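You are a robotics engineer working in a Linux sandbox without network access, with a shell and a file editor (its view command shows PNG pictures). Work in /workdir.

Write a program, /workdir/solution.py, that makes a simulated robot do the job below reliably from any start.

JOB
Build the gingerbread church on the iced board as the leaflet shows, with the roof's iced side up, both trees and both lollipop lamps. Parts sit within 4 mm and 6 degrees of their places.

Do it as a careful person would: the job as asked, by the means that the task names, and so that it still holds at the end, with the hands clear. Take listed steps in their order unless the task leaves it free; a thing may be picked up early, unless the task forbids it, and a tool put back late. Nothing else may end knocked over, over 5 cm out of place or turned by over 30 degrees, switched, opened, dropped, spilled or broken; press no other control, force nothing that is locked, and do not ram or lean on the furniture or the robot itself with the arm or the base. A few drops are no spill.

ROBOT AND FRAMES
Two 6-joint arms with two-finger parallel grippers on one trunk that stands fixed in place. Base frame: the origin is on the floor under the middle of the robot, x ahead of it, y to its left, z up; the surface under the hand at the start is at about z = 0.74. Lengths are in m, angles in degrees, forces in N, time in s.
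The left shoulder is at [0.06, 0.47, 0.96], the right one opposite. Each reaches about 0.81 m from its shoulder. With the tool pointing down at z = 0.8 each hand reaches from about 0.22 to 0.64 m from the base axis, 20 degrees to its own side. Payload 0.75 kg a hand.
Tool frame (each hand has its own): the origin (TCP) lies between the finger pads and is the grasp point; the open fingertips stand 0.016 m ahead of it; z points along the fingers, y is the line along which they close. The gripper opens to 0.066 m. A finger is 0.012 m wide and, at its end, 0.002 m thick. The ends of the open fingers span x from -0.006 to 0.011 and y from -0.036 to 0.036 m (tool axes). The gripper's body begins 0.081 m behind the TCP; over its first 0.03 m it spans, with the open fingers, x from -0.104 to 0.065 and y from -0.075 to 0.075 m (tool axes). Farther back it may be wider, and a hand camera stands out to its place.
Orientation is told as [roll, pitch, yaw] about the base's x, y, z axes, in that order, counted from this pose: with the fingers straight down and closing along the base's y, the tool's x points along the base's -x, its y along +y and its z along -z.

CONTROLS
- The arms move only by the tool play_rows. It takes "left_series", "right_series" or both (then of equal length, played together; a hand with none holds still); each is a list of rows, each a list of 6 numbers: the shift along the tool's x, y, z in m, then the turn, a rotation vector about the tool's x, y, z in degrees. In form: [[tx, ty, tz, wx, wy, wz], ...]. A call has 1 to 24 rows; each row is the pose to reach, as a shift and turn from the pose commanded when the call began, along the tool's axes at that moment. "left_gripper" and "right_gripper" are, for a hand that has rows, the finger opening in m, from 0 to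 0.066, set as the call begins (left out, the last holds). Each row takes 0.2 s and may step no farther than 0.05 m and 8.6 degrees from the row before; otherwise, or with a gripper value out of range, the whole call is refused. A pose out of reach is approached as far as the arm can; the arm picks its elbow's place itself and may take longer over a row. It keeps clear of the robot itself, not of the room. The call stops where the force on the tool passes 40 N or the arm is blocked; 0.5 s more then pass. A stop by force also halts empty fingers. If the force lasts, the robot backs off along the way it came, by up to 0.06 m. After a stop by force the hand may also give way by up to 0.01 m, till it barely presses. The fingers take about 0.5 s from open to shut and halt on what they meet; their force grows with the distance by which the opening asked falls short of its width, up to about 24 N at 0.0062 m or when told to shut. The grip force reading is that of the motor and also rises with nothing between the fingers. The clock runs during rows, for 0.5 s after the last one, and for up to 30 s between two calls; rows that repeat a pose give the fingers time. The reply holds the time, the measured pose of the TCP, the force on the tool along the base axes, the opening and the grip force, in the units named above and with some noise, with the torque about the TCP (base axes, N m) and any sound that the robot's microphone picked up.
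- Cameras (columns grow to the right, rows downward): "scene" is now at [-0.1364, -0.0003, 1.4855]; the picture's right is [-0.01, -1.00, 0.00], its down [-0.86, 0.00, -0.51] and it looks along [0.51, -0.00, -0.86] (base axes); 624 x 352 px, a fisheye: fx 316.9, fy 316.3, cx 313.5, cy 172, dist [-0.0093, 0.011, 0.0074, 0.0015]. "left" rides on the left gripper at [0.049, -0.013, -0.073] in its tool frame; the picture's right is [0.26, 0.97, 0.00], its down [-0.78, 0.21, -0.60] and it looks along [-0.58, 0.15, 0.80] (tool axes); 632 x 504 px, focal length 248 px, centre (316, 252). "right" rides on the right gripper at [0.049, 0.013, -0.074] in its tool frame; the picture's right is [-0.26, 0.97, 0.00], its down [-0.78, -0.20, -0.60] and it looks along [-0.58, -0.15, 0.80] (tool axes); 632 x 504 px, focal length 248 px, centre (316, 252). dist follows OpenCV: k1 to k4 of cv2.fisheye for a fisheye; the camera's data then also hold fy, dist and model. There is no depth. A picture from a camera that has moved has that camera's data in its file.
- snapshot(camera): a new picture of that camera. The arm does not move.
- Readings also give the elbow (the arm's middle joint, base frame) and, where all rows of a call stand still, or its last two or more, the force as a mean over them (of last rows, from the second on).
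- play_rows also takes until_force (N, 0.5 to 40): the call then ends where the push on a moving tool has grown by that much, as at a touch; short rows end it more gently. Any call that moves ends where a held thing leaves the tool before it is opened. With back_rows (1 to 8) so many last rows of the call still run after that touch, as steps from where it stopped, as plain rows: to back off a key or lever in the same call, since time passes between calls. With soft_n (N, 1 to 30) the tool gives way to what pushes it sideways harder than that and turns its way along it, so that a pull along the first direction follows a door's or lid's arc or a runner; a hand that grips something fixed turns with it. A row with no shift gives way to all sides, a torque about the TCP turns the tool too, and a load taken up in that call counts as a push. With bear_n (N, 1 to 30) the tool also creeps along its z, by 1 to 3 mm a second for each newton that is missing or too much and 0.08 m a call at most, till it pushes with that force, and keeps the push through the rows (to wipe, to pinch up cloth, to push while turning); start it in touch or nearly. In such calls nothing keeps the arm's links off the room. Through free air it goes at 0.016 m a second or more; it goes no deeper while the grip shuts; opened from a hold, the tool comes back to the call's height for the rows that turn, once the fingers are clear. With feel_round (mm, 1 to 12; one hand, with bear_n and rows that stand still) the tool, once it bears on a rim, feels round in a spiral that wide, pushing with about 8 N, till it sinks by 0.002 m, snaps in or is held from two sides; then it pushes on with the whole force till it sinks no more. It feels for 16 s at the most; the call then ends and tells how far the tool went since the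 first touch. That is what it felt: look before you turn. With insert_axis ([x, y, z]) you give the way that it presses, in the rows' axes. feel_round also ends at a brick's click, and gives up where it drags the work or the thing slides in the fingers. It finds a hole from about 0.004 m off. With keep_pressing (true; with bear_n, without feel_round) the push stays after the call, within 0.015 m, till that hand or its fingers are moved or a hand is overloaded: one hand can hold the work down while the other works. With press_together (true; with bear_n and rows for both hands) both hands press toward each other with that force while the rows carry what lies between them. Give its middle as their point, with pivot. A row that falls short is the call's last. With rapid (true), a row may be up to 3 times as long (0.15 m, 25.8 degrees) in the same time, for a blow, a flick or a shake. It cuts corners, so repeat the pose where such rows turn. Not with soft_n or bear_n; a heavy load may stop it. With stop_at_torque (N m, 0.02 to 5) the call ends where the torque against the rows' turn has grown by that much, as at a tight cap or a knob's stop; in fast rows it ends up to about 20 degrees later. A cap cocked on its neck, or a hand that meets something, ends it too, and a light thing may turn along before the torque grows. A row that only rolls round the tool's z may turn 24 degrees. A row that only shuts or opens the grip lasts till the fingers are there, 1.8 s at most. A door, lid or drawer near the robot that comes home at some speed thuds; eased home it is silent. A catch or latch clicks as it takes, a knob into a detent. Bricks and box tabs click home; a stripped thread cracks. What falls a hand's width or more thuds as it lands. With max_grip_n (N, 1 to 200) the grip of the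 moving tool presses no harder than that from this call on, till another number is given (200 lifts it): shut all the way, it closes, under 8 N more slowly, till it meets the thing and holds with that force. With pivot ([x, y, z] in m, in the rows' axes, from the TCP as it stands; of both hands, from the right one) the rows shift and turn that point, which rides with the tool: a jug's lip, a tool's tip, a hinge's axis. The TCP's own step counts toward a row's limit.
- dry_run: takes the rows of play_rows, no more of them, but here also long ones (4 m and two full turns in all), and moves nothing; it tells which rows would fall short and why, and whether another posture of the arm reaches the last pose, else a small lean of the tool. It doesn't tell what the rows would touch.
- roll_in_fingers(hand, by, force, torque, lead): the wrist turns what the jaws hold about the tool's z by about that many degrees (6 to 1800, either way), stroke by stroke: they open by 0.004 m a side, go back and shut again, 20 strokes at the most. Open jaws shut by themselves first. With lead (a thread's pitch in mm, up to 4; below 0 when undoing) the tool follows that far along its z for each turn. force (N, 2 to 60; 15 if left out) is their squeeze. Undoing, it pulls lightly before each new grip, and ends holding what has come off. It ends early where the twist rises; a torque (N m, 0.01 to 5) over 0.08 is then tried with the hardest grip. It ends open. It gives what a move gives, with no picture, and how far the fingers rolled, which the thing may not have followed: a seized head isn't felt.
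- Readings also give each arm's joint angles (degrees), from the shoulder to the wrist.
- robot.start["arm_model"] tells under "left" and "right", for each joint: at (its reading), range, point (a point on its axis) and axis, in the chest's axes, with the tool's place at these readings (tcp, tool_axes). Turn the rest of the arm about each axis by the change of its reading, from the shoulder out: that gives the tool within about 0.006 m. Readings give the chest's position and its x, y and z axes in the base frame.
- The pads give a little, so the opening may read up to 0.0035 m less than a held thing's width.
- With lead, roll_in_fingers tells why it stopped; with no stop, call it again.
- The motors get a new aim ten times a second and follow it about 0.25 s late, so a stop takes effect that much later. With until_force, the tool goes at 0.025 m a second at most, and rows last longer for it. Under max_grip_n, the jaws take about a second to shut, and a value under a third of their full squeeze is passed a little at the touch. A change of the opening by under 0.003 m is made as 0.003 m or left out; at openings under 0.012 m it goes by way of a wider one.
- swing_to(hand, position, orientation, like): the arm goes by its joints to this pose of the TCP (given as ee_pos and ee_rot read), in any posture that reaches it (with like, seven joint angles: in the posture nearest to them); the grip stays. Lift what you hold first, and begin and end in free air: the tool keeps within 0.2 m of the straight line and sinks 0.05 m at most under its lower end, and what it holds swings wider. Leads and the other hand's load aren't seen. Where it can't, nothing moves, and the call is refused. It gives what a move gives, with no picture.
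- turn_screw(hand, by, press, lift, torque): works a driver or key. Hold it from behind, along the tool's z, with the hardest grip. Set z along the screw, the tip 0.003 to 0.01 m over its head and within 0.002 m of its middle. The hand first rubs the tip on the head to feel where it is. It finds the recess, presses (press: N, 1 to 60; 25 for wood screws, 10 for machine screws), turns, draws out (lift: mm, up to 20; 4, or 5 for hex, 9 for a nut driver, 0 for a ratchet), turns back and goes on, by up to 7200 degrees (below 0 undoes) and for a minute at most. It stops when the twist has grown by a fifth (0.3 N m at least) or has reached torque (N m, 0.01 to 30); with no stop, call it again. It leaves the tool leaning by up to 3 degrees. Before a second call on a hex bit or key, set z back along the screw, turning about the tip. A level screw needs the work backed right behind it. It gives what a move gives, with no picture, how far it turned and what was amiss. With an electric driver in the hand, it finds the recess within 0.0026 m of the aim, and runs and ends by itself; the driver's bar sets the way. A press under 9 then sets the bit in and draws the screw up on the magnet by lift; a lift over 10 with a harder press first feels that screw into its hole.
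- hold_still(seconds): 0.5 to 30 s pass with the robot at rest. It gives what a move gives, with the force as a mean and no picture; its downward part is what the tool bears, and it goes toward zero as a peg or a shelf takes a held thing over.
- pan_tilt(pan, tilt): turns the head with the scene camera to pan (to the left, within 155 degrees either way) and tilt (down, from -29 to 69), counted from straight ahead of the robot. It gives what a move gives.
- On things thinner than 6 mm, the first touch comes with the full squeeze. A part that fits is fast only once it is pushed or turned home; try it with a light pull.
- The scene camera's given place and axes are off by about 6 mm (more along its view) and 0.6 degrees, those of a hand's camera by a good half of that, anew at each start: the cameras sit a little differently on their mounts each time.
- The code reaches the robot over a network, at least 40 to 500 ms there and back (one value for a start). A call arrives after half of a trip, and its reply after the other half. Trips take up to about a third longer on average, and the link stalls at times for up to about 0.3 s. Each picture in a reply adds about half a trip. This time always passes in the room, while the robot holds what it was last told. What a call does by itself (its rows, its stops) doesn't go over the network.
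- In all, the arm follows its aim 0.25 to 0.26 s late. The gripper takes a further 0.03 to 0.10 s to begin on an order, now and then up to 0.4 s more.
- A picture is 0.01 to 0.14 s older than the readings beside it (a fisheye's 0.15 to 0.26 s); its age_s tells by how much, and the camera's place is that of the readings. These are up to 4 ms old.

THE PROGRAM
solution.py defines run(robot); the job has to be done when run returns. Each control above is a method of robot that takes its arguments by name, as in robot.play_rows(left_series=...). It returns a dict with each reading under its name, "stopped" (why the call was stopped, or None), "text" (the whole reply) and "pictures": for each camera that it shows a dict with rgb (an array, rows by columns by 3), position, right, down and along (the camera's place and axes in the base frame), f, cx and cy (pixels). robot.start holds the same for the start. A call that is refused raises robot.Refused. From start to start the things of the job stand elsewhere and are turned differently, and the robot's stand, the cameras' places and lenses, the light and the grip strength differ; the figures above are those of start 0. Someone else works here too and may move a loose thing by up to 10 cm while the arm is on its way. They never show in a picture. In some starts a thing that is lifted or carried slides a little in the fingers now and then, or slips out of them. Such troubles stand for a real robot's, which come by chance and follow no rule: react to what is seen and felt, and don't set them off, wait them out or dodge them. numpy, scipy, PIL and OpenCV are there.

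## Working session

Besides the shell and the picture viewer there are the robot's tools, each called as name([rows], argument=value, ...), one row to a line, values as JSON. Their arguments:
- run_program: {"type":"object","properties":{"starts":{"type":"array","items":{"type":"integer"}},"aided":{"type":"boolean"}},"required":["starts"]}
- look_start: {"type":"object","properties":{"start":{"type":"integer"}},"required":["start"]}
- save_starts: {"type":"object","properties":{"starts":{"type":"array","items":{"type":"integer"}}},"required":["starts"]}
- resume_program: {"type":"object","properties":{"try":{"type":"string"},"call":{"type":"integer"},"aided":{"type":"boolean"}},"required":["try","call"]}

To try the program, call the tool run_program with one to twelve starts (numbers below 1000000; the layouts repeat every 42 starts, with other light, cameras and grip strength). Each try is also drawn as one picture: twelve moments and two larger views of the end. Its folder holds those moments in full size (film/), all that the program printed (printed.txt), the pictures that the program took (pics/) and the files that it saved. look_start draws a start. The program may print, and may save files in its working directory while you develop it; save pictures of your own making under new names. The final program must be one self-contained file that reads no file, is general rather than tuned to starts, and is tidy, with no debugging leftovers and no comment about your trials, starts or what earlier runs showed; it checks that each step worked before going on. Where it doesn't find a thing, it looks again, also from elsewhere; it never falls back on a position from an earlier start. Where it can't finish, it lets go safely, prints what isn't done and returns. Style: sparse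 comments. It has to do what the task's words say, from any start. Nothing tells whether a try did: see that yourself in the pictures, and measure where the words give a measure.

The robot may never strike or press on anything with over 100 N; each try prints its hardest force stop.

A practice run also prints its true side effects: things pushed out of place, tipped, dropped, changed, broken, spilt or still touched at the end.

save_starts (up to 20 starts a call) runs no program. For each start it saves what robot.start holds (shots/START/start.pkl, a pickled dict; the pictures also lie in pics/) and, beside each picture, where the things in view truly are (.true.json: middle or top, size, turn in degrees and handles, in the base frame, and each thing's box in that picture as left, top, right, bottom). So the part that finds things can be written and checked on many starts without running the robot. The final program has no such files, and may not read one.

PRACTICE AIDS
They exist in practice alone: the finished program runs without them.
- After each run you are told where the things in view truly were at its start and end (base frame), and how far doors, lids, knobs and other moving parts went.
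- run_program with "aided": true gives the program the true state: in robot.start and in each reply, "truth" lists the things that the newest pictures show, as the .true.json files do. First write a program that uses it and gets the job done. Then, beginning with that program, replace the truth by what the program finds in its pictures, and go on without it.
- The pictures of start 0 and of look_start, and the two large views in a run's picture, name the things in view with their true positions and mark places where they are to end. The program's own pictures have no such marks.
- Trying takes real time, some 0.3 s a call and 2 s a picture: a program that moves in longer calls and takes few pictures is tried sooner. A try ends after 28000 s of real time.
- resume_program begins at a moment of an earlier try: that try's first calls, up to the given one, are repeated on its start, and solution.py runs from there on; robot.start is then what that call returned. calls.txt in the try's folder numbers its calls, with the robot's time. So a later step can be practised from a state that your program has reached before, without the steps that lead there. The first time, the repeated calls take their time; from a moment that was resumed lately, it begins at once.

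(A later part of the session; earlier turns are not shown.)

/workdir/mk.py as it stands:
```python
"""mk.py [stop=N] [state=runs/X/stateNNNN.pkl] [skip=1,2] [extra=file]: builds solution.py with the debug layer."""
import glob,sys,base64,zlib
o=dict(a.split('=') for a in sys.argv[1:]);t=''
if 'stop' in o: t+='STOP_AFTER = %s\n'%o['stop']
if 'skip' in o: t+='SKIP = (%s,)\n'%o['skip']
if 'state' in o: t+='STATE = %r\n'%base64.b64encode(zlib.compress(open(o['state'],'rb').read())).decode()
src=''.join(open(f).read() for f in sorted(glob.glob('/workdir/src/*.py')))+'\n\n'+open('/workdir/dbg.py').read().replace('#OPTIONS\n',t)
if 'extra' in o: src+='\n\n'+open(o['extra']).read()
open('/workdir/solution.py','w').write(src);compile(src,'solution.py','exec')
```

```bash
cd /workdir && python3 mk.py && wc -l solution.py && cat dbg.py && cat sm.py && cat lg.sh
```

```text
2208 solution.py
import pickle, time, traceback, base64, zlib, sys
LOG = open('log.txt', 'w')
STOP_AFTER, STATE, SKIP = 99, None, ()
#OPTIONS
np.set_printoptions(suppress=True, linewidth=220, precision=2)


class Tap:
    def __init__(s, robot):
        s.robot, s.start, s.Refused, s.n, s.truth, s.clock, s.t0 = robot, robot.start, robot.Refused, 0, [], 0, time.time()

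    def __getattr__(s, name):
        def call(**k):
            s.n += 1
            r = getattr(s.robot, name)(**k)
            s.truth, s.clock = r.get('truth', s.truth) if name == 'snapshot' else s.truth, r.get('clock', s.clock)
            if r['stopped'] or 'sound' in r or 'out of reach' in r['text']:
                say('!!', name, r['stopped'], r.get('sound'), [l for l in r['text'].split('\n') if not l.startswith(('left_', 'right_', 'chest', 'head', 'clock', 'left joints', 'right joints'))], r['left_ee_pos'], r['right_ee_pos'])
            return r
        return call


def say(*a):
    print('%4d %5.0f %4.0f' % (TAP.n, TAP.clock, time.time() - TAP.t0), *a, file=LOG, flush=True)


def six(T):
    d = logm(T)
    return '[%5.1f %5.1f %5.1f mm %5.1f %5.1f %5.1f deg]' % (*d[3:] / MM, *d[:3] / DEG)


def traced(name, show):
    inner = getattr(Builder, name)

    def outer(s, *a, **k):
        t = time.time()
        try:
            r = inner(s, *a, **k)
        except Failed as e:
            say('FAILED in', name, e)
            raise
        text = show(s, r, *a, **k)
        if text:
            say(name, text, '(%.1fs)' % (time.time() - t) if time.time() - t > 4 else '')
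        return r
    setattr(Builder, name, outer)


def show_look(s, picture, hand, *a, **k):
    if picture is None:
        return 'REJECTED %.2f' % s.world.agreement()
    seen = [b for b in s.things if b.seen]
    found = s.world.outlines(picture, hand.camera, seen, 3)
    im = cv2.resize(np.clip(picture.rgb, 0, 255).astype(np.uint8), None, fx=2, fy=2, interpolation=cv2.INTER_CUBIC)
    for o in found.values():
        for p, w in zip(o.pixels, o.match(np.zeros(len(o.hue)), 0.9)[1]):
            cv2.circle(im, tuple(((p * 2 + .5) * 16).round().astype(int)), 14, (0, 255, 255) if w > .4 else (255, 0, 255), -1, cv2.LINE_AA, 4)
    cv2.imwrite('v%04d.jpg' % TAP.n, im[::-1, ::-1, ::-1], [cv2.IMWRITE_JPEG_QUALITY, 80])
    short = lambda b: ''.join(w[:2] for w in b.kind.split()) + str(s.things.index(b))
    return hand.side[0] + ' ' + ' '.join('%s:%.0f/%d' % (short(b), 100 * b.fit, b.seen) for b in seen)


def true_error(s, b):
    d = [(np.array(t['centre']) - b.middle, t.get('tilt'), t['yaw']) for t in TAP.truth if t['name'].split()[-1] == b.kind.split()[-1]]
    d = min(d, key=lambda x: norm(x[0])) if d else None
    return '%s tilt %s yaw %s' % ((d[0] / MM).round(1), d[1], d[2]) if d and norm(d[0]) < 0.05 else '-'


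def checkpoint(s):
    W, ix = s.world, lambda b: None if b is None else s.world.bodies.index(b)
    state = dict(n=TAP.n, P=W.P, bodies=[(ix(b.parent), b.local, b.known) for b in W.bodies], parts=[ix(g.part) for g in ALL_GOALS],
                 hands=[({k: v for k, v in vars(h).items() if isinstance(v, (np.ndarray, int, float))}, ix(h.held), h.joints.q) for h in s.hands],
                 own={k: v for k, v in vars(s).items() if k in ('gains', 'leaflet_anchor', 'surveyed')},
                 start={**{k: v for k, v in TAP.start.items() if '_ee_' in k}, 'pictures': {c: {**p, 'rgb': p['rgb'].shape} if not isinstance(p['rgb'], tuple) else p for c, p in TAP.start['pictures'].items()}})
    for p in state['start']['pictures'].values():
        p['rgb'] = p['rgb'] if isinstance(p['rgb'], tuple) else p['rgb'].shape
    pickle.dump(state, open('state%04d.pkl' % TAP.n, 'wb'))
    say('checkpoint', TAP.n)


def restore(s, state):
    W = s.world
    W.P, TAP.n = state['P'], state['n']
    for b, (parent, local, known) in zip(W.bodies, state['bodies']):
        b.parent, b.local, b.known = None if parent is None else W.bodies[parent], local, known
    for g, k in zip(ALL_GOALS, state['parts']):
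        g.part = None if k is None else W.bodies[k]
    for h, (values, held, q) in zip(s.hands, state['hands']):
        vars(h).update({k: v for k, v in values.items() if np.shape(v) == np.shape(getattr(h, k))})
        h.held, h.joints.q = None if held is None else W.bodies[held], q
    vars(s).update(state['own'])


def part_off(s, hand):
    goal, release = s.now
    B, got = s.board.pose, hand.held.pose @ inv(release)
    want = goal.target(s.board, (got - goal.target(s.board))[2, 3] / MM)
    return six(pose(B[:3, :3].T @ got[:3, :3] @ want[:3, :3].T @ B[:3, :3], B[:3, :3].T @ (got - want)[:3, 3]))


def show_line(s, ok, hand, T, *a, **k):
    e = pose((hand.tool.pose @ inv(T))[:3, :3], (hand.tool.pose - T)[:3, 3])
    extra = 'part ' + part_off(s, hand) if hand.held and getattr(s, 'now', None) else ''
    return '%s off %s f %s %s' % (hand.side[0], six(e), np.array(s.reply[hand.side + '_ft_force']), extra)


inner_seat, inner_install = Builder.seat, Builder.install


def seat(s, goal, hand, release, **k):
    s.now = goal, release
    try:
        return inner_seat(s, goal, hand, release, **k)
    finally:
        s.now = None


def install(s, goal):
    k = ALL_GOALS.index(goal)
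    if k >= STOP_AFTER:
        raise SystemExit
    checkpoint(s)
    say('=====', k, goal.kind)
    inner_install(s, goal)
    if goal.part:
        say('placed', k, goal.kind, six(inv(goal.at) @ goal.part.local), 'true-est', true_error(s, goal.part))


Builder.seat, Builder.install = seat, install
traced('look', show_look)
traced('line', show_line)
def show_sink(s, r, hand, mm):
    goal, release = s.now
    return 'part %s step %.1f f %s' % (part_off(s, hand), mm, np.array(s.reply[hand.side + '_ft_force']))


traced('sink', show_sink)
traced('peck', lambda s, r, goal, hand, place, top, bottom: '%s %s %s' % (goal.kind, top, 'through' if r else 'CAUGHT'))
traced('grip', lambda s, r, hand, opening, *a, **k: '%s %s -> %.1f' % (hand.side[0], opening, hand.opening))
traced('hunt', lambda s, r, b, *a, **k: '%s %s %.2f %s %s' % (b.kind, b.middle.round(3) * 1000, b.fit, b.pose[:3, 2], true_error(s, b)) if r else '')
traced('plan', lambda s, r, part, goal: ' > '.join('%s %s dir %s' % (h.side[0], (G[:3, 3] / MM).round(0), G[:3, 2]) for h, G, w, at in r[0]) + ' release ' + six(r[1]))
traced('take', lambda s, r, hand, part, G, w: '%s %s' % (part.kind, six(inv(G) @ inv(part.local))))
traced('survey', lambda s, r: ' '.join('\n   %s %s %s' % (h.side, h.joints.local / DEG, six(inv(h.mount) @ h.camera.local)) for h in s.hands) + ' '.join('\n   %s %s %s' % (b.kind, b.known, b.middle.round(4) * 1000) for b in [s.board] + s.parts[-4:]))
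traced('confirm', lambda s, r, b, *a, **k: '%s %s true-est %s' % (b.kind, r, true_error(s, b)))
traced('straighten', lambda s, r, g: '%s %s' % (g.kind, six(inv(g.at) @ g.part.local)))
traced('anchor', lambda s, r, h, q: '%s adrift %s off %s' % (h.side, h.adrift, (h.joints.q - q) / DEG))
traced('inspect', lambda s, r: 'done')
traced('seat', lambda s, r, *a, **k: '')
traced('lose', lambda s, r, b: b.kind)
traced('search', lambda s, r, b: b.kind)
traced('measure_held', lambda s, r, hand, *a, **k: '%s in hand %s true-est %s' % (hand.held.kind, six(inv(hand.held.local)), true_error(s, hand.held)))
traced('carry', lambda s, r, *a: '')
traced('close_on', lambda s, r, *a: '')
traced('uncertainty', lambda s, r, e: '%.2f' % r)
traced('draw_board_near', lambda s, r: '%s %.1f' % (s.board.pose[:3, 3] * 1000, heading(s.board.pose)))


inner_follow, MOVES = Motion.follow, []


def follow(s, hand, path, *a, **k):
    q0 = hand.joints.q.copy()
    inner_follow(s, hand, path, *a, **k)
    MOVES.append((TAP.n, hand.side, q0, np.array(path) - hand.joints.local, hand.command.copy(), hand.joints.q.copy(), hand.held and hand.held.kind))


Motion.follow = follow


def run(robot):
    global TAP, ALL_GOALS
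    TAP = Tap(robot)
    state = STATE and pickle.loads(zlib.decompress(base64.b64decode(STATE)))
    if state:
        TAP.start = {**state['start'], 'pictures': {c: {**p, 'rgb': np.zeros(p['rgb'], np.uint8)} for c, p in state['start']['pictures'].items()}}
    builder = Builder(TAP)
    ALL_GOALS = list(builder.goals)
    builder.goals = [g for k, g in enumerate(ALL_GOALS) if k not in SKIP]
    try:
        if state:
            restore(builder, state)
            builder.survey = builder.draw_board_near = lambda: None
        try:
            builder.build()
        except Failed as e:
            print('Giving up:', e)
        builder.finish()
        for k, g in enumerate(ALL_GOALS):
            if g.part:
                say('final', k, g.kind, six(inv(g.at) @ g.part.local), 'miss %.2f' % g.miss())
        if TAP.truth:
            for name in ('scene', 'left', 'right'):
                TAP.snapshot(camera=name)
                say('truth', name, TAP.truth)
    except SystemExit:
        pass
    except Exception:
        say(traceback.format_exc())
        print(traceback.format_exc()[-600:])
    pickle.dump(MOVES, open('moves.pkl', 'wb'))
    say('end', [h.joints.local / DEG for h in builder.hands])
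    print('calls', TAP.n, 'real %.0f s' % (time.time() - TAP.t0), 'cpu %.0f' % time.process_time())
"""sm.py RUN : one summary per start."""
import sys,glob,re
for d in sorted(glob.glob('runs/%s*'%sys.argv[1])):
    L=open(d+'/log.txt').read().split('\n');out=[];last=None
    for l in L:
        m=re.match(r'\s*(\d+)\s+\d+\s+\d+ (.*)',l)
        if not m: continue
        n,t=m.groups()
        if t.startswith('====='): out.append('%s@%s'%(t.split()[1],n))
        elif t.startswith('FAILED'):
            msg=t.split(' ',3)[3]
            if (n,msg)!=last: out.append('\n     [%s %s: %s]'%(n,t.split()[2],msg[:90]))
            last=(n,msg)
        elif t.startswith('straighten'): out.append('<str %s %s>'%(n,t.split('[')[0][11:].strip()))
        elif t.startswith('lose'): out.append('<%s %s>'%(n,t.strip()))
        elif t.startswith('!!'): out.append('\n     {%s %s}'%(n,t[3:130]))
        elif t.startswith('Traceback'): out.append('TRACEBACK')
        elif t.startswith('final') and float(t.split('miss')[1])>.6: out.append('\n     '+re.sub(' +',' ',t))
    print(d[5:],L[-2].split()[:3],' '.join(out))
#!/bin/bash
# lg.sh RUN from to : compact log; K=regex of bodies to keep in look lines
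awk -v a=${2:-0} -v b=${3:-99999} '$1>=a && $1<=b' runs/$1/log.txt | grep -v uncertainty | sed -E 's/ +/ /g; s/^ ?([0-9]+) [0-9]+ [0-9]+/\1/; s/\[ /[/g' | python3 -c "
import sys,re,os
K=os.environ.get('K')
for l in sys.stdin:
    l=l.rstrip()
    if K and ' look ' in l: l=' '.join(w for w in l.split() if ':' not in w or re.match(K,w))
    l=re.sub(r'(-?\d+\.\d) (-?\d+\.\d) (-?\d+\.\d) deg\] f',r'] f',l).replace(' mm ]',']')
    print(l[:int(os.environ.get('W',150))])"
```

run_program(starts=[0,1,2,4,5,6,7,8,9,11,18,30], aided=true)

```text
start 0: the simulator could not run this start; take another

start 1: the program ran to its end; ended at 1717 s after 549 calls; force stops 0; side effects: none; picture: runs/038_start1/film.png
truly, at the start (base frame, m): iced cake board middle [0.439, 0.123, 0.751], turned -90.0 degrees; gingerbread gable middle [0.51, 0.53, 0.804], turned 0.0 degrees; nave wall middle [0.51, 0.396, 0.781], turned 0.0 degrees; roof panel middle [0.34, 0.53, 0.785], turned 0.0 degrees; tower wall middle [0.545, -0.066, 0.81], turned 0.0 degrees; tower wall middle [0.544, -0.2, 0.81], turned 0.0 degrees; cookie tree half middle [0.43, -0.066, 0.779], turned 0.0 degrees; cookie tree half middle [0.429, -0.2, 0.785], turned 0.0 degrees; lollipop middle [0.439, 0.579, 0.749], turned 52.0 degrees; gingerbread gable middle [0.51, 0.464, 0.804], turned 0.0 degrees; nave wall middle [0.51, 0.33, 0.781], turned 0.0 degrees; roof panel middle [0.34, 0.464, 0.785], turned 0.0 degrees; tower wall middle [0.545, -0.132, 0.81], turned 0.0 degrees; tower wall middle [0.544, -0.266, 0.81], turned 0.0 degrees; cookie tree half middle [0.43, -0.132, 0.779], turned 0.0 degrees; cookie tree half middle [0.429, -0.266, 0.785], turned 0.0 degrees
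truly, at the end (base frame, m): iced cake board middle [0.361, 0.123, 0.751], turned -89.0 degrees; gingerbread gable middle [0.391, 0.023, 0.806], turned 1.0 degrees; nave wall middle [0.352, 0.077, 0.783], turned -90.0 degrees; roof panel middle [0.332, 0.081, 0.816], turned -65.0 degrees; tower wall middle [0.391, 0.178, 0.812], turned -179.0 degrees; tower wall middle [0.411, 0.199, 0.812], turned -90.0 degrees; cookie tree half middle [0.43, -0.066, 0.779], turned 0.0 degrees; cookie tree half middle [0.429, -0.2, 0.785], turned 0.0 degrees; lollipop middle [0.439, 0.579, 0.749], turned 52.0 degrees; gingerbread gable middle [0.392, 0.133, 0.806], turned 1.0 degrees; nave wall middle [0.431, 0.079, 0.783], turned 90.0 degrees; roof panel middle [0.421, 0.077, 0.836], turned 90.0 degrees; tower wall middle [0.391, 0.218, 0.812], turned -180.0 degrees; tower wall middle [0.372, 0.196, 0.812], turned 91.0 degrees; cookie tree half middle [0.43, -0.132, 0.779], turned 0.0 degrees; cookie tree half middle [0.429, -0.266, 0.785], turned 0.0 degrees
ll last):
  File "solution.py", line 2190, in run
    builder.build()
    ~~~~~~~~~~~~~^^
  File "solution.py", line 1959, in build
    (self.straighten if askew else self.install)(goal)
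    ~~~~~~~~~~~~~~~~~~~~~~~~~~~~~~~~~~~~~~~~~~~~^^^^^^
  File "solution.py", line 2048, in outer
    text = show(s, r, *a, **k)
  File "solution.py", line 2151, in <lambda>
    traced('straighten', lambda s, r, g: '%s %s' % (g.kind, six(inv(g.at) @ g.part.local)))
                                                                            ^^^^^^^^^^^^
AttributeError: 'NoneType' object has no attribute 'local'

calls 549 real 2513 s cpu 334

start 2: the program ran to its end; ended at 4391 s after 1321 calls; force stops 0; side effects: none; picture: runs/038_start2/film.png
truly, at the start (base frame, m): iced cake board middle [0.505, 0.03, 0.751], turned -90.0 degrees; gingerbread gable middle [0.56, 0.43, 0.804], turned 0.0 degrees; nave wall middle [0.56, 0.296, 0.781], turned 0.0 degrees; roof panel middle [0.39, 0.43, 0.785], turned 0.0 degrees; tower wall middle [0.6, -0.166, 0.81], turned 7.0 degrees; tower wall middle [0.616, -0.299, 0.81], turned 7.0 degrees; cookie tree half middle [0.486, -0.18, 0.779], turned 7.0 degrees; cookie tree half middle [0.502, -0.313, 0.785], turned 7.0 degrees; lollipop middle [0.442, 0.216, 0.757], turned 159.0 degrees; gingerbread gable middle [0.56, 0.364, 0.804], turned 0.0 degrees; nave wall middle [0.56, 0.23, 0.781], turned 0.0 degrees; roof panel middle [0.39, 0.364, 0.785], turned 0.0 degrees; tower wall middle [0.608, -0.232, 0.81], turned 7.0 degrees; tower wall middle [0.624, -0.365, 0.81], turned 7.0 degrees; cookie tree half middle [0.494, -0.245, 0.779], turned 7.0 degrees; cookie tree half middle [0.51, -0.378, 0.785], turned 7.0 degrees
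truly, at the end (base frame, m): iced cake board middle [0.395, 0.034, 0.751], turned -89.0 degrees; gingerbread gable middle [0.427, -0.065, 0.806], turned -179.0 degrees; nave wall middle [0.385, -0.011, 0.783], turned -88.0 degrees; roof panel middle [0.396, -0.011, 0.836], turned -88.0 degrees; tower wall middle [0.423, 0.09, 0.812], turned 1.0 degrees; tower wall middle [0.443, 0.11, 0.812], turned 92.0 degrees; cookie tree half middle [0.327, 0.011, 0.781], turned 91.0 degrees; cookie tree half middle [0.328, 0.011, 0.787], turned -179.0 degrees; lollipop middle [0.326, 0.083, 0.784], turned 26.0 degrees; nave wall middle [0.465, -0.009, 0.783], turned -89.0 degrees; tower wall middle [0.422, 0.131, 0.812], turned 1.0 degrees; tower wall middle [0.403, 0.11, 0.812], turned 91.0 degrees; cookie tree half middle [0.33, -0.065, 0.781], turned 92.0 degrees; cookie tree half middle [0.33, -0.066, 0.787], turned -178.0 degrees; lollipop middle [0.325, 0.143, 0.784], turned 77.0 degrees; peppermint stick middle [0.425, -0.011, 0.868], turned 92.0 degrees
Trying again: the cross does not go in
calls 1321 real 4898 s cpu 622

start 4: the program ran to its end; ended at 3886 s after 1297 calls; force stops 0; side effects: none; picture: runs/038_start4/film.png
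truly, at the start (base frame, m): iced cake board middle [0.512, 0.081, 0.751], turned -88.0 degrees; gingerbread gable middle [0.56, 0.48, 0.804], turned 0.0 degrees; nave wall middle [0.56, 0.346, 0.781], turned 0.0 degrees; roof panel middle [0.39, 0.48, 0.785], turned 0.0 degrees; tower wall middle [0.569, -0.12, 0.81], turned 0.0 degrees; tower wall middle [0.57, -0.254, 0.81], turned 0.0 degrees; cookie tree half middle [0.454, -0.121, 0.779], turned 0.0 degrees; cookie tree half middle [0.455, -0.255, 0.785], turned 0.0 degrees; gingerbread gable middle [0.56, 0.414, 0.804], turned 0.0 degrees; nave wall middle [0.56, 0.28, 0.781], turned 0.0 degrees; roof panel middle [0.39, 0.414, 0.785], turned 0.0 degrees; tower wall middle [0.569, -0.186, 0.81], turned 0.0 degrees; tower wall middle [0.571, -0.32, 0.81], turned 0.0 degrees; cookie tree half middle [0.454, -0.187, 0.779], turned 0.0 degrees; cookie tree half middle [0.456, -0.321, 0.785], turned 0.0 degrees; lollipop middle [0.383, 0.315, 0.757], turned 96.0 degrees
truly, at the end (base frame, m): iced cake board middle [0.399, 0.081, 0.751], turned -89.0 degrees; gingerbread gable middle [0.432, -0.019, 0.806], turned 1.0 degrees; nave wall middle [0.39, 0.036, 0.783], turned 91.0 degrees; roof panel middle [0.401, 0.035, 0.836], turned -89.0 degrees; tower wall middle [0.427, 0.136, 0.812], turned -179.0 degrees; tower wall middle [0.447, 0.157, 0.812], turned -88.0 degrees; cookie tree half middle [0.331, 0.059, 0.781], turned -89.0 degrees; cookie tree half middle [0.331, 0.059, 0.787], turned -178.0 degrees; lollipop middle [0.327, 0.187, 0.784], turned -73.0 degrees; gingerbread gable middle [0.429, 0.091, 0.806], turned 1.0 degrees; nave wall middle [0.47, 0.037, 0.783], turned -88.0 degrees; tower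 wall middle [0.427, 0.176, 0.812], turned -180.0 degrees; tower wall middle [0.409, 0.156, 0.812], turned 90.0 degrees; cookie tree half middle [0.333, -0.018, 0.781], turned 92.0 degrees; cookie tree half middle [0.332, -0.018, 0.787], turned -178.0 degrees; lollipop middle [0.329, 0.131, 0.784], turned 5.0 degrees
calls 1297 real 4621 s cpu 610

start 5: the program ran to its end; ended at 3275 s after 1060 calls; force stops 0; side effects: none; picture: runs/038_start5/film.png
truly, at the start (base frame, m): iced cake board middle [0.36, 0.137, 0.751], turned 93.0 degrees; gingerbread gable middle [0.46, 0.53, 0.804], turned 0.0 degrees; nave wall middle [0.46, 0.396, 0.781], turned 0.0 degrees; roof panel middle [0.29, 0.53, 0.785], turned 0.0 degrees; tower wall middle [0.484, -0.073, 0.81], turned -3.0 degrees; tower wall middle [0.478, -0.207, 0.81], turned -3.0 degrees; cookie tree half middle [0.369, -0.068, 0.779], turned -3.0 degrees; cookie tree half middle [0.363, -0.202, 0.785], turned -3.0 degrees; lollipop middle [0.25, 0.33, 0.782], turned -90.0 degrees; gingerbread gable middle [0.46, 0.464, 0.804], turned 0.0 degrees; nave wall middle [0.46, 0.33, 0.781], turned 0.0 degrees; roof panel middle [0.29, 0.464, 0.785], turned 0.0 degrees; tower wall middle [0.481, -0.139, 0.81], turned -3.0 degrees; tower wall middle [0.474, -0.273, 0.81], turned -3.0 degrees; cookie tree half middle [0.366, -0.134, 0.779], turned -3.0 degrees; cookie tree half middle [0.36, -0.267, 0.785], turned -3.0 degrees
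truly, at the end (base frame, m): iced cake board middle [0.36, 0.137, 0.751], turned 93.0 degrees; gingerbread gable middle [0.326, 0.235, 0.806], turned -177.0 degrees; nave wall middle [0.369, 0.181, 0.783], turned 92.0 degrees; roof panel middle [0.358, 0.185, 0.836], turned 93.0 degrees; tower wall middle [0.334, 0.081, 0.812], turned 3.0 degrees; tower wall middle [0.316, 0.061, 0.812], turned -87.0 degrees; cookie tree half middle [0.427, 0.161, 0.781], turned -87.0 degrees; cookie tree half middle [0.426, 0.161, 0.787], turned -177.0 degrees; gingerbread gable middle [0.331, 0.125, 0.806], turned -177.0 degrees; nave wall middle [0.288, 0.177, 0.783], turned 93.0 degrees; roof panel middle [0.299, 0.179, 0.836], turned -87.0 degrees; tower wall middle [0.336, 0.041, 0.812], turned 3.0 degrees; cookie tree half middle [0.424, 0.238, 0.781], turned 93.0 degrees; cookie tree half middle [0.425, 0.237, 0.787], turned -177.0 degrees; lollipop middle [0.43, 0.084, 0.784], turned -72.0 degrees; peppermint stick middle [0.329, 0.179, 0.868], turned 93.0 degrees
Not done: lollipop sits askew.
calls 1060 real 4196 s cpu 633

start 6: the program ran to its end; ended at 4737 s after 1478 calls; force stops 0; side effects: church lamp broken; picture: runs/038_start6/film.png
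truly, at the start (base frame, m): iced cake board middle [0.502, 0.041, 0.751], turned -89.0 degrees; gingerbread gable middle [0.56, 0.43, 0.804], turned 0.0 degrees; nave wall middle [0.56, 0.296, 0.781], turned 0.0 degrees; roof panel middle [0.39, 0.43, 0.785], turned 0.0 degrees; tower wall middle [0.571, -0.163, 0.81], turned 1.0 degrees; tower wall middle [0.574, -0.297, 0.81], turned 1.0 degrees; cookie tree half middle [0.456, -0.165, 0.779], turned 1.0 degrees; cookie tree half middle [0.459, -0.299, 0.785], turned 1.0 degrees; lollipop middle [0.316, 0.172, 0.746], turned 38.0 degrees; gingerbread gable middle [0.56, 0.364, 0.804], turned 0.0 degrees; nave wall middle [0.56, 0.23, 0.781], turned 0.0 degrees; roof panel middle [0.39, 0.364, 0.785], turned 0.0 degrees; tower wall middle [0.573, -0.229, 0.81], turned 1.0 degrees; tower wall middle [0.575, -0.363, 0.81], turned 1.0 degrees; cookie tree half middle [0.458, -0.231, 0.779], turned 1.0 degrees; cookie tree half middle [0.46, -0.365, 0.785], turned 1.0 degrees
truly, at the end (base frame, m): iced cake board middle [0.401, 0.049, 0.751], turned -83.0 degrees; gingerbread gable middle [0.443, -0.047, 0.806], turned 7.0 degrees; nave wall middle [0.397, 0.003, 0.783], turned -83.0 degrees; roof panel middle [0.408, 0.001, 0.836], turned -83.0 degrees; tower wall middle [0.425, 0.108, 0.812], turned 6.0 degrees; tower wall middle [0.444, 0.129, 0.812], turned 97.0 degrees; cookie tree half middle [0.337, 0.02, 0.781], turned 97.0 degrees; cookie tree half middle [0.337, 0.021, 0.787], turned -173.0 degrees; gingerbread gable middle [0.431, 0.062, 0.806], turned -174.0 degrees; nave wall middle [0.476, 0.012, 0.783], turned -83.0 degrees; tower wall middle [0.421, 0.148, 0.812], turned 7.0 degrees; tower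 wall middle [0.404, 0.126, 0.812], turned 97.0 degrees; cookie tree half middle [0.346, -0.057, 0.781], turned -84.0 degrees; cookie tree half middle [0.345, -0.058, 0.787], turned -174.0 degrees; lollipop middle [0.327, 0.091, 0.784], turned -106.0 degrees; peppermint stick middle [0.437, 0.005, 0.868], turned 97.0 degrees
calls 1478 real 5119 s cpu 688

start 7: the program ran to its end; ended at 1711 s after 586 calls; force stops 0; side effects: none; picture: runs/038_start7/film.png
truly, at the start (base frame, m): iced cake board middle [0.405, 0.13, 0.751], turned -90.0 degrees; gingerbread gable middle [0.46, 0.53, 0.804], turned 0.0 degrees; nave wall middle [0.46, 0.396, 0.781], turned 0.0 degrees; roof panel middle [0.29, 0.53, 0.785], turned 0.0 degrees; tower wall middle [0.492, -0.068, 0.81], turned 4.0 degrees; tower wall middle [0.502, -0.202, 0.81], turned 4.0 degrees; cookie tree half middle [0.377, -0.076, 0.779], turned 4.0 degrees; cookie tree half middle [0.387, -0.21, 0.785], turned 4.0 degrees; lollipop middle [0.282, 0.341, 0.757], turned 164.0 degrees; gingerbread gable middle [0.46, 0.464, 0.804], turned 0.0 degrees; nave wall middle [0.46, 0.33, 0.781], turned 0.0 degrees; roof panel middle [0.29, 0.464, 0.785], turned 0.0 degrees; tower wall middle [0.497, -0.134, 0.81], turned 4.0 degrees; tower wall middle [0.507, -0.267, 0.81], turned 4.0 degrees; cookie tree half middle [0.382, -0.142, 0.779], turned 4.0 degrees; cookie tree half middle [0.392, -0.276, 0.785], turned 4.0 degrees
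truly, at the end (base frame, m): iced cake board middle [0.353, 0.13, 0.751], turned -90.0 degrees; nave wall middle [0.342, 0.084, 0.783], turned -91.0 degrees; roof panel middle [0.352, 0.086, 0.836], turned -90.0 degrees; tower wall middle [0.383, 0.184, 0.812], turned 180.0 degrees; tower wall middle [0.402, 0.203, 0.812], turned -92.0 degrees; cookie tree half middle [0.377, -0.076, 0.779], turned 4.0 degrees; cookie tree half middle [0.387, -0.21, 0.785], turned 4.0 degrees; lollipop middle [0.284, 0.34, 0.757], turned 164.0 degrees; gingerbread gable middle [0.382, 0.14, 0.806], turned 0.0 degrees; nave wall middle [0.423, 0.084, 0.783], turned 90.0 degrees; roof panel middle [0.412, 0.085, 0.836], turned 90.0 degrees; tower wall middle [0.384, 0.224, 0.812], turned 179.0 degrees; tower wall middle [0.363, 0.206, 0.812], turned -92.0 degrees; cookie tree half middle [0.382, -0.142, 0.779], turned 4.0 degrees; cookie tree half middle [0.392, -0.276, 0.785], turned 4.0 degrees; lollipop middle [0.339, 0.307, 0.757], turned 151.0 degrees
Trying again: no way to carry the cap
Trying again: no way to carry the cap
Trying again: no way to carry the cap
Trying again: no way to carry the cap
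Trying again: no way to carry the cap
Trying again: no way to carry the cap
Trying again: no way to carry the cap
Giving up: the cap could not be put in its place
Not done: cap is not in its place.
Not done: candy cane is not in its place.
Not done: spire is not in its place.
Not done: cross is not in its place.
Not done: lower tree half is not in its place.
Not done: lower tree half is not in its place.
Not done: upper tree half is not in its place.
Not done: upper tree half is not in its place.
Not done: lollipop is not in its place.
Not done: lollipop is not in its place.
calls 586 real 2549 s cpu 333

start 8: the simulator could not run this start; take another

start 9: the program ran to its end; ended at 4441 s after 1333 calls; force stops 0; side effects: none; picture: runs/038_start9/film.png
truly, at the start (base frame, m): iced cake board middle [0.42, 0.021, 0.751], turned -85.0 degrees; gingerbread gable middle [0.46, 0.43, 0.804], turned 0.0 degrees; nave wall middle [0.46, 0.296, 0.781], turned 0.0 degrees; roof panel middle [0.29, 0.43, 0.785], turned 0.0 degrees; tower wall middle [0.47, -0.176, 0.81], turned 3.0 degrees; tower wall middle [0.477, -0.31, 0.81], turned 3.0 degrees; cookie tree half middle [0.355, -0.182, 0.779], turned 3.0 degrees; cookie tree half middle [0.362, -0.316, 0.785], turned 3.0 degrees; lollipop middle [0.368, 0.221, 0.757], turned -93.0 degrees; gingerbread gable middle [0.46, 0.364, 0.804], turned 0.0 degrees; nave wall middle [0.46, 0.23, 0.781], turned 0.0 degrees; roof panel middle [0.29, 0.364, 0.785], turned 0.0 degrees; tower wall middle [0.474, -0.242, 0.81], turned 3.0 degrees; tower wall middle [0.481, -0.376, 0.81], turned 3.0 degrees; cookie tree half middle [0.359, -0.248, 0.779], turned 3.0 degrees; cookie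 tree half middle [0.366, -0.382, 0.785], turned 3.0 degrees
truly, at the end (base frame, m): iced cake board middle [0.351, 0.021, 0.751], turned -85.0 degrees; gingerbread gable middle [0.389, -0.076, 0.806], turned 5.0 degrees; nave wall middle [0.345, -0.025, 0.783], turned -85.0 degrees; roof panel middle [0.355, -0.023, 0.836], turned -85.0 degrees; tower wall middle [0.376, 0.078, 0.812], turned 5.0 degrees; tower wall middle [0.393, 0.099, 0.812], turned 95.0 degrees; cookie tree half middle [0.286, -0.004, 0.781], turned 95.0 degrees; lollipop middle [0.277, 0.066, 0.784], turned -10.0 degrees; nave wall middle [0.425, -0.018, 0.783], turned -85.0 degrees; roof panel middle [0.414, -0.019, 0.836], turned 95.0 degrees; tower wall middle [0.373, 0.118, 0.812], turned 5.0 degrees; tower wall middle [0.355, 0.096, 0.812], turned -85.0 degrees; cookie tree half middle [0.292, -0.083, 0.781], turned -85.0 degrees; cookie tree half middle [0.292, -0.082, 0.787], turned -175.0 degrees; lollipop middle [0.274, 0.126, 0.784], turned -31.0 degrees; peppermint stick middle [0.385, -0.022, 0.868], turned 95.0 degrees
calls 1333 real 5216 s cpu 759

start 11: the simulator could not run this start; take another

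start 18: the program did not end by itself; ended at 1306 s after 557 calls; force stops 0; side effects: none; picture: runs/038_start18/film.png
truly, at the start (base frame, m): iced cake board middle [0.386, 0.13, 0.751], turned -177.0 degrees; gingerbread gable middle [0.46, 0.53, 0.804], turned 0.0 degrees; nave wall middle [0.46, 0.396, 0.781], turned 0.0 degrees; roof panel middle [0.29, 0.53, 0.785], turned 0.0 degrees; tower wall middle [0.492, -0.072, 0.81], turned 2.0 degrees; tower wall middle [0.496, -0.205, 0.81], turned 2.0 degrees; cookie tree half middle [0.377, -0.075, 0.779], turned 2.0 degrees; cookie tree half middle [0.381, -0.209, 0.785], turned 2.0 degrees; lollipop middle [0.275, 0.492, 0.757], turned -114.0 degrees; gingerbread gable middle [0.46, 0.464, 0.804], turned 0.0 degrees; nave wall middle [0.46, 0.33, 0.781], turned 0.0 degrees; roof panel middle [0.29, 0.464, 0.785], turned 0.0 degrees; tower wall middle [0.494, -0.138, 0.81], turned 2.0 degrees; tower wall middle [0.498, -0.271, 0.81], turned 2.0 degrees; cookie tree half middle [0.379, -0.141, 0.779], turned 2.0 degrees; cookie tree half middle [0.383, -0.275, 0.785], turned 2.0 degrees
truly, at the end (base frame, m): iced cake board middle [0.354, 0.13, 0.751], turned -176.0 degrees; gingerbread gable middle [0.256, 0.094, 0.806], turned -86.0 degrees; roof panel middle [0.309, 0.127, 0.836], turned -176.0 degrees; tower wall middle [0.41, 0.104, 0.812], turned 93.0 degrees; tower wall middle [0.431, 0.084, 0.812], turned -177.0 degrees; cookie tree half middle [0.377, -0.075, 0.779], turned 2.0 degrees; cookie tree half middle [0.381, -0.209, 0.785], turned 2.0 degrees; lollipop middle [0.275, 0.492, 0.757], turned -114.0 degrees; gingerbread gable middle [0.366, 0.102, 0.806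], turned -86.0 degrees; roof panel middle [0.313, 0.068, 0.836], turned 4.0 degrees; tower wall middle [0.45, 0.106, 0.812], turned 93.0 degrees; tower wall middle [0.43, 0.124, 0.812], turned -176.0 degrees; cookie tree half middle [0.379, -0.141, 0.779], turned 2.0 degrees; cookie tree half middle [0.383, -0.275, 0.785], turned 2.0 degrees; lollipop middle [0.347, 0.311, 0.751], turned 7.0 degrees; peppermint stick middle [0.29, 0.395, 0.762], turned 0.0 degrees

start 30: the program ran to its end; ended at 4948 s after 1554 calls; force stops 0; side effects: none; picture: runs/038_start30/film.png
truly, at the start (base frame, m): iced cake board middle [0.405, 0.08, 0.751], turned -90.0 degrees; gingerbread gable middle [0.46, 0.48, 0.804], turned 0.0 degrees; nave wall middle [0.46, 0.346, 0.781], turned 0.0 degrees; roof panel middle [0.29, 0.48, 0.785], turned 0.0 degrees; tower wall middle [0.481, -0.111, 0.81], turned 7.0 degrees; tower wall middle [0.497, -0.244, 0.81], turned 7.0 degrees; cookie tree half middle [0.367, -0.125, 0.779], turned 7.0 degrees; cookie tree half middle [0.383, -0.258, 0.785], turned 7.0 degrees; lollipop middle [0.287, 0.284, 0.754], turned -142.0 degrees; gingerbread gable middle [0.46, 0.414, 0.804], turned 0.0 degrees; nave wall middle [0.46, 0.28, 0.781], turned 0.0 degrees; roof panel middle [0.29, 0.414, 0.785], turned 0.0 degrees; tower wall middle [0.489, -0.177, 0.81], turned 7.0 degrees; tower wall middle [0.505, -0.31, 0.81], turned 7.0 degrees; cookie tree half middle [0.375, -0.19, 0.779], turned 7.0 degrees; cookie tree half middle [0.391, -0.324, 0.785], turned 7.0 degrees
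truly, at the end (base frame, m): iced cake board middle [0.352, 0.083, 0.751], turned -90.0 degrees; nave wall middle [0.343, 0.037, 0.783], turned -91.0 degrees; roof panel middle [0.352, 0.038, 0.836], turned -91.0 degrees; tower wall middle [0.383, 0.137, 0.812], turned 180.0 degrees; tower wall middle [0.403, 0.155, 0.812], turned -91.0 degrees; cookie tree half middle [0.284, 0.064, 0.781], turned -90.0 degrees; lollipop middle [0.287, 0.284, 0.754], turned -142.0 degrees; gingerbread gable middle [0.382, 0.092, 0.806], turned -1.0 degrees; roof panel middle [0.411, 0.038, 0.836], turned 89.0 degrees; tower wall middle [0.383, 0.176, 0.812], turned -1.0 degrees; tower wall middle [0.364, 0.156, 0.812], turned 90.0 degrees; cookie tree half middle [0.283, -0.014, 0.781], turned -91.0 degrees; cookie tree half middle [0.284, 0.063, 0.787], turned 179.0 degrees; lollipop middle [0.278, 0.236, 0.746], turned -102.0 degrees; peppermint stick middle [0.382, 0.035, 0.868], turned 89.0 degrees; tower cap middle [0.382, 0.157, 0.878], turned 90.0 degrees
Trying again: the left arm stopped: stopped in row 10 (left hand): the held thing left the tool; the commanded pose is now the measured one
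Trying again: the upper tree half was not found
Trying again: the upper tree half was not found
Trying again: the upper tree half was not found
Giving up: the upper tree half could not be put in its place
Not done: upper tree half is not in its place.
Not done: lollipop is not in its place.
Not done: lollipop is not in its place.
calls 1554 real 5320 s cpu 793
```

```bash
cd /workdir && ls runs | grep 038 && python3 sm.py 038 2>&1 | cut -c1-400; ls runs/038_start0 runs/038_start8 runs/038_start11 2>&1 | head -20
```

```text
038_start0
038_start1
038_start11
038_start18
038_start2
038_start30
038_start4
038_start5
038_start6
038_start7
038_start8
038_start9
038_start0 ['613', '1604', '2019'] 0@46 1@75 2@106 3@200 4@258 5@326 6@383 7@442 8@553 9@588
038_start1 ['549', '1716', '2513'] 0@46 1@76 2@114 3@170 4@216 5@265 6@316 7@377 8@430 9@486 <549 lose roof panel> TRACEBACK
038_start11 ['580', '1637', '2049'] 0@47 1@95 2@144 3@210 4@316 5@365 6@419 7@478 8@523 9@573
038_start18 ['557', '1306', '1620'] 0@47 1@79 2@117 3@174 4@227 5@284 6@323 7@387 8@451 9@485 10@525 11@557
038_start2 ['1321', '4388', '4898'] 0@48 1@92 2@144 3@287 4@361 5@405 6@470 7@534 8@611 9@642 10@692 11@731 12@758 13@803 
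     [974 seat: the cross does not go in] 13@977 14@1018 15@1076 16@1113 17@1151 18@1208 19@1253 
     final 11 candy cane [ -2.1 -0.2 1.3 mm 0.1 -0.5 -0.2 deg] miss 0.62
038_start30 ['1554', '4946', '5320'] 0@46 1@121 2@165 3@294 4@342 5@402 6@466 7@525 8@578 9@616 10@658 11@721 12@757 13@795 14@850 15@936 16@976 <1067 lose upper tree half> <1073 lose lower tree half> 14@1073 
     {1090 play_rows stopped in row 10 (left hand): the held thing left the tool; the commanded pose is now the measured one None ['stoppe} 
     [1091 line: the left arm stopped: stopped in row 10 (left hand): the held thing left the tool; the com] <1091 lose lower tree half> 14@1093 16@1158 17@1245 
     [1342 search: the upper tree half was not found] 17@1344 
     [1438 search: the upper tree half was not found] 17@1440 
     [1549 search: the upper tree half was not found] 
     final 7 upper tower wall [ 0.9 2.6 -0.5 mm 0.2 0.2 0.2 deg] miss 0.66 
     final 11 candy cane [ -2.1 -0.1 2.3 mm 0.2 0.1 -0.1 deg] miss 0.78
038_start4 ['1297', '3884', '4621'] 0@46 1@91 2@135 3@224 4@292 5@345 6@398 7@513 8@589 9@643 10@683 11@735 12@796 13@844 14@901 15@948 16@985 17@1045 18@1128 19@1167 
     final 7 upper tower wall [ 0.5 2.7 -0.5 mm 0.1 0.0 -0.9 deg] miss 0.68 
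     final 11 candy cane [ -2.4 0.7 1.4 mm -0.3 -0.1 -0.1 deg] miss 0.73 
     final 19 lollipop [ -0.3 -0.3 -0.1 mm 2.2 3.9 0.9 deg] miss 0.75
038_start5 ['1060', '3273', '4196'] 0@34 1@68 2@97 3@151 4@200 5@238 6@268 7@321 8@393 9@426 <str 496 roof panel> <str 504 roof panel> <str 508 roof panel> 10@509 11@540 12@566 13@602 <str 752 cross> 14@755 15@791 16@845 17@912 18@962 19@1015 
     final 8 roof panel [ 0.4 2.9 1.6 mm 1.5 -0.2 -0.7 deg] miss 0.63 
     final 10 cap [ 2.1 -1.5 0.3 mm 0.3 0.1 -0.3 deg] miss 0.65 
     final 11 candy cane [ -2.4 -1.0 -1.4 mm -0.1 0.1 -0.1 deg] miss 0.75 
     final 12 spire [ 1.2 -2.8 0.9 mm -0.3 -0.0 -0.6 deg] miss 0.74 
     final 13 cross [ 0.3 -2.6 0.2 mm 0.4 -0.0 -0.9 deg] miss 0.68 
     final 17 upper tree half [ -2.1 1.3 -0.8 mm -0.9 0.2 1.1 deg] miss 0.70 
     final 18 lollipop [ 0.6 -0.1 -0.2 mm -2.4 -8.6 -0.5 deg] miss 1.49
038_start6 ['1478', '4733', '5119'] 0@46 1@81 2@147 3@231 4@419 5@459 6@509 7@598 8@672 9@706 10@758 11@817 12@853 <str 954 spire> 13@955 <str 1169 cross> 14@1172 15@1210 16@1250 17@1291 18@1344 19@1404 
     final 9 roof panel [ 2.2 0.5 1.0 mm -0.1 0.2 0.0 deg] miss 0.64 
     final 10 cap [ -0.3 3.6 0.1 mm 0.0 0.0 1.0 deg] miss 0.90 
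     final 11 candy cane [ -2.1 0.4 2.5 mm 0.2 -0.1 -0.2 deg] miss 0.83 
     final 12 spire [ 0.4 3.6 0.7 mm 0.0 -0.1 1.8 deg] miss 0.93 
     final 13 cross [ -0.0 3.1 -0.1 mm -0.2 0.0 -0.4 deg] miss 0.79
038_start7 ['586', '1709', '2549'] 0@46 1@90 2@135 3@182 4@228 5@279 6@327 7@411 8@477 9@511 10@545 
     [555 plan: no way to carry the cap] 10@557 
     [559 plan: no way to carry the cap] 10@560 
     [566 plan: no way to carry the cap] 10@567 
     [569 plan: no way to carry the cap] 10@570 
     [574 plan: no way to carry the cap] 10@575 
     [579 plan: no way to carry the cap] 10@580 
     [582 plan: no way to carry the cap]
038_start8 ['557', '1532', '2050'] 0@46 1@91 2@157 3@200 4@256 5@309 6@399 
     [412 close_on: no free way for the left arm] 6@415 7@478 8@546
038_start9 ['1333', '4438', '5216'] 0@46 1@86 2@146 3@299 4@398 5@435 6@481 7@544 8@597 9@651 10@730 11@776 12@838 13@883 14@935 15@972 16@1010 17@1081 18@1146 19@1262 
     final 11 candy cane [ -2.2 0.1 1.3 mm 0.0 0.1 0.0 deg] miss 0.63 
     final 18 lollipop [ 0.1 0.0 -0.3 mm 2.8 2.4 -2.0 deg] miss 0.61
runs/038_start0:
log.txt
pics
printed.txt
solution.py
state0046.pkl
state0075.pkl
state0106.pkl
state0200.pkl
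state0258.pkl
state0326.pkl
state0383.pkl
state0442.pkl
state0553.pkl
state0588.pkl
v0010.jpg
v0012.jpg
v0014.jpg
v0016.jpg
v0018.jpg
```

```bash
cd /workdir && free -m; cat /sys/fs/cgroup/memory.max /sys/fs/cgroup/memory.peak /sys/fs/cgroup/memory.events 2>/dev/null; df -h /workdir /tmp | cat; du -sh runs; for s in 0 8 11 18; do tail -n 3 runs/038_start$s/log.txt | cut -c1-200; cat runs/038_start$s/printed.txt | tail -n 3; done
```

```text
               total        used        free      shared  buff/cache   available
Mem:            3984         369        3182          13         671        3615
Swap:              0           0           0
Filesystem      Size  Used Avail Use% Mounted on
/dev/vda        252G  6.0G   76G   8% /
/dev/vda        252G  6.0G   76G   8% /
4.1G	runs
 612  1585 2010 uncertainty 0.75 
 612  1585 2010 measure_held roof panel in hand [-48.3   0.2  69.9 mm   0.5 164.8  -0.1 deg] true-est [-5.5 -3.7  0.4] tilt 26 yaw -91.0 (83.3s)
 613  1604 2019 line l off [ -1.5   0.4  -3.3 mm   0.1   0.2  -0.3 deg] f [-6.8  5.8 -0.7] part [ -0.5  -2.1   6.7 mm  -0.2   0.1  -0.3 deg] (9.3s)
 554  1496 1994 line l off [ -2.4   0.2  -1.3 mm   0.1   0.6  -0.0 deg] f [-0.4  0.6 -3.5]  
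 554  1496 2012 plan l [-5.  0. 60.] dir [-0.01 -0.   -1.  ] release [  0.0   0.0   0.4 mm   1.0   0.0   0.0 deg] (18.3s)
 557  1532 2050 look l bo0:52/103 nawa3:65/168 nawa4:48/168 ga5:56/54 ga6:70/102 ropa7:79/97 ca19:75/175 sp20:88/19 (11.9s)
Trying again: no free way for the left arm
 579  1633 2045 grip l 0 -> 4.8 
 579  1633 2045 take roof panel [ -1.2  -0.0   0.9 mm   0.0  -0.1  -0.0 deg] (23.2s)
 580  1637 2049 line l off [ -0.7   0.7  -1.1 mm   0.3   0.1  -0.2 deg] f [-0.8 -0.2 -4.9]  
 555  1294 1614 placed 10 cap [ -1.5   0.6   0.3 mm   0.2  -0.1  -0.8 deg] true-est -
 557  1306 1620 checkpoint 557
 557  1306 1620 ===== 11 candy cane
```

```bash
cd /workdir && grep -h " peck " runs/038*/log.txt | awk '{ $1="";$2="";$3="";$4=""; print }' | sed -E 's/\([0-9.]+s\)//' | sort | uniq -c | sort -k2
```

```text
      8     candy cane 4 CAUGHT 
      1     candy cane 4 through 
      8     cap 6 CAUGHT 
     31     cross 12 CAUGHT 
      2     cross 12 through 
      1     gable 8 CAUGHT
     15     gable 8 CAUGHT 
     23     gable 8 through 
      4     lollipop 9 CAUGHT 
      9     lollipop 9 through 
     11     lower tower wall 8 CAUGHT 
     23     lower tower wall 8 through 
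      5     lower tree half 8 CAUGHT 
     12     lower tree half 8 through 
     19     nave wall 0 CAUGHT 
      5     nave wall 0 through 
     14     nave wall 41 CAUGHT 
     24     nave wall 41 through 
     33     nave wall 76 CAUGHT 
     24     nave wall 76 through 
     29     roof panel 7 CAUGHT 
      3     roof panel 7 through 
     12     spire 8 CAUGHT 
     21     upper tower wall 0 CAUGHT 
      3     upper tower wall 0 through 
     19     upper tower wall 125 CAUGHT 
     22     upper tower wall 125 through 
      6     upper tower wall 62 CAUGHT 
     24     upper tower wall 62 through 
      4     upper tree half 0 CAUGHT 
     10     upper tree half 0 through 
      6     upper tree half 34 CAUGHT 
     12     upper tree half 34 through 
      4     upper tree half 62 CAUGHT 
     12     upper tree half 62 through 
```

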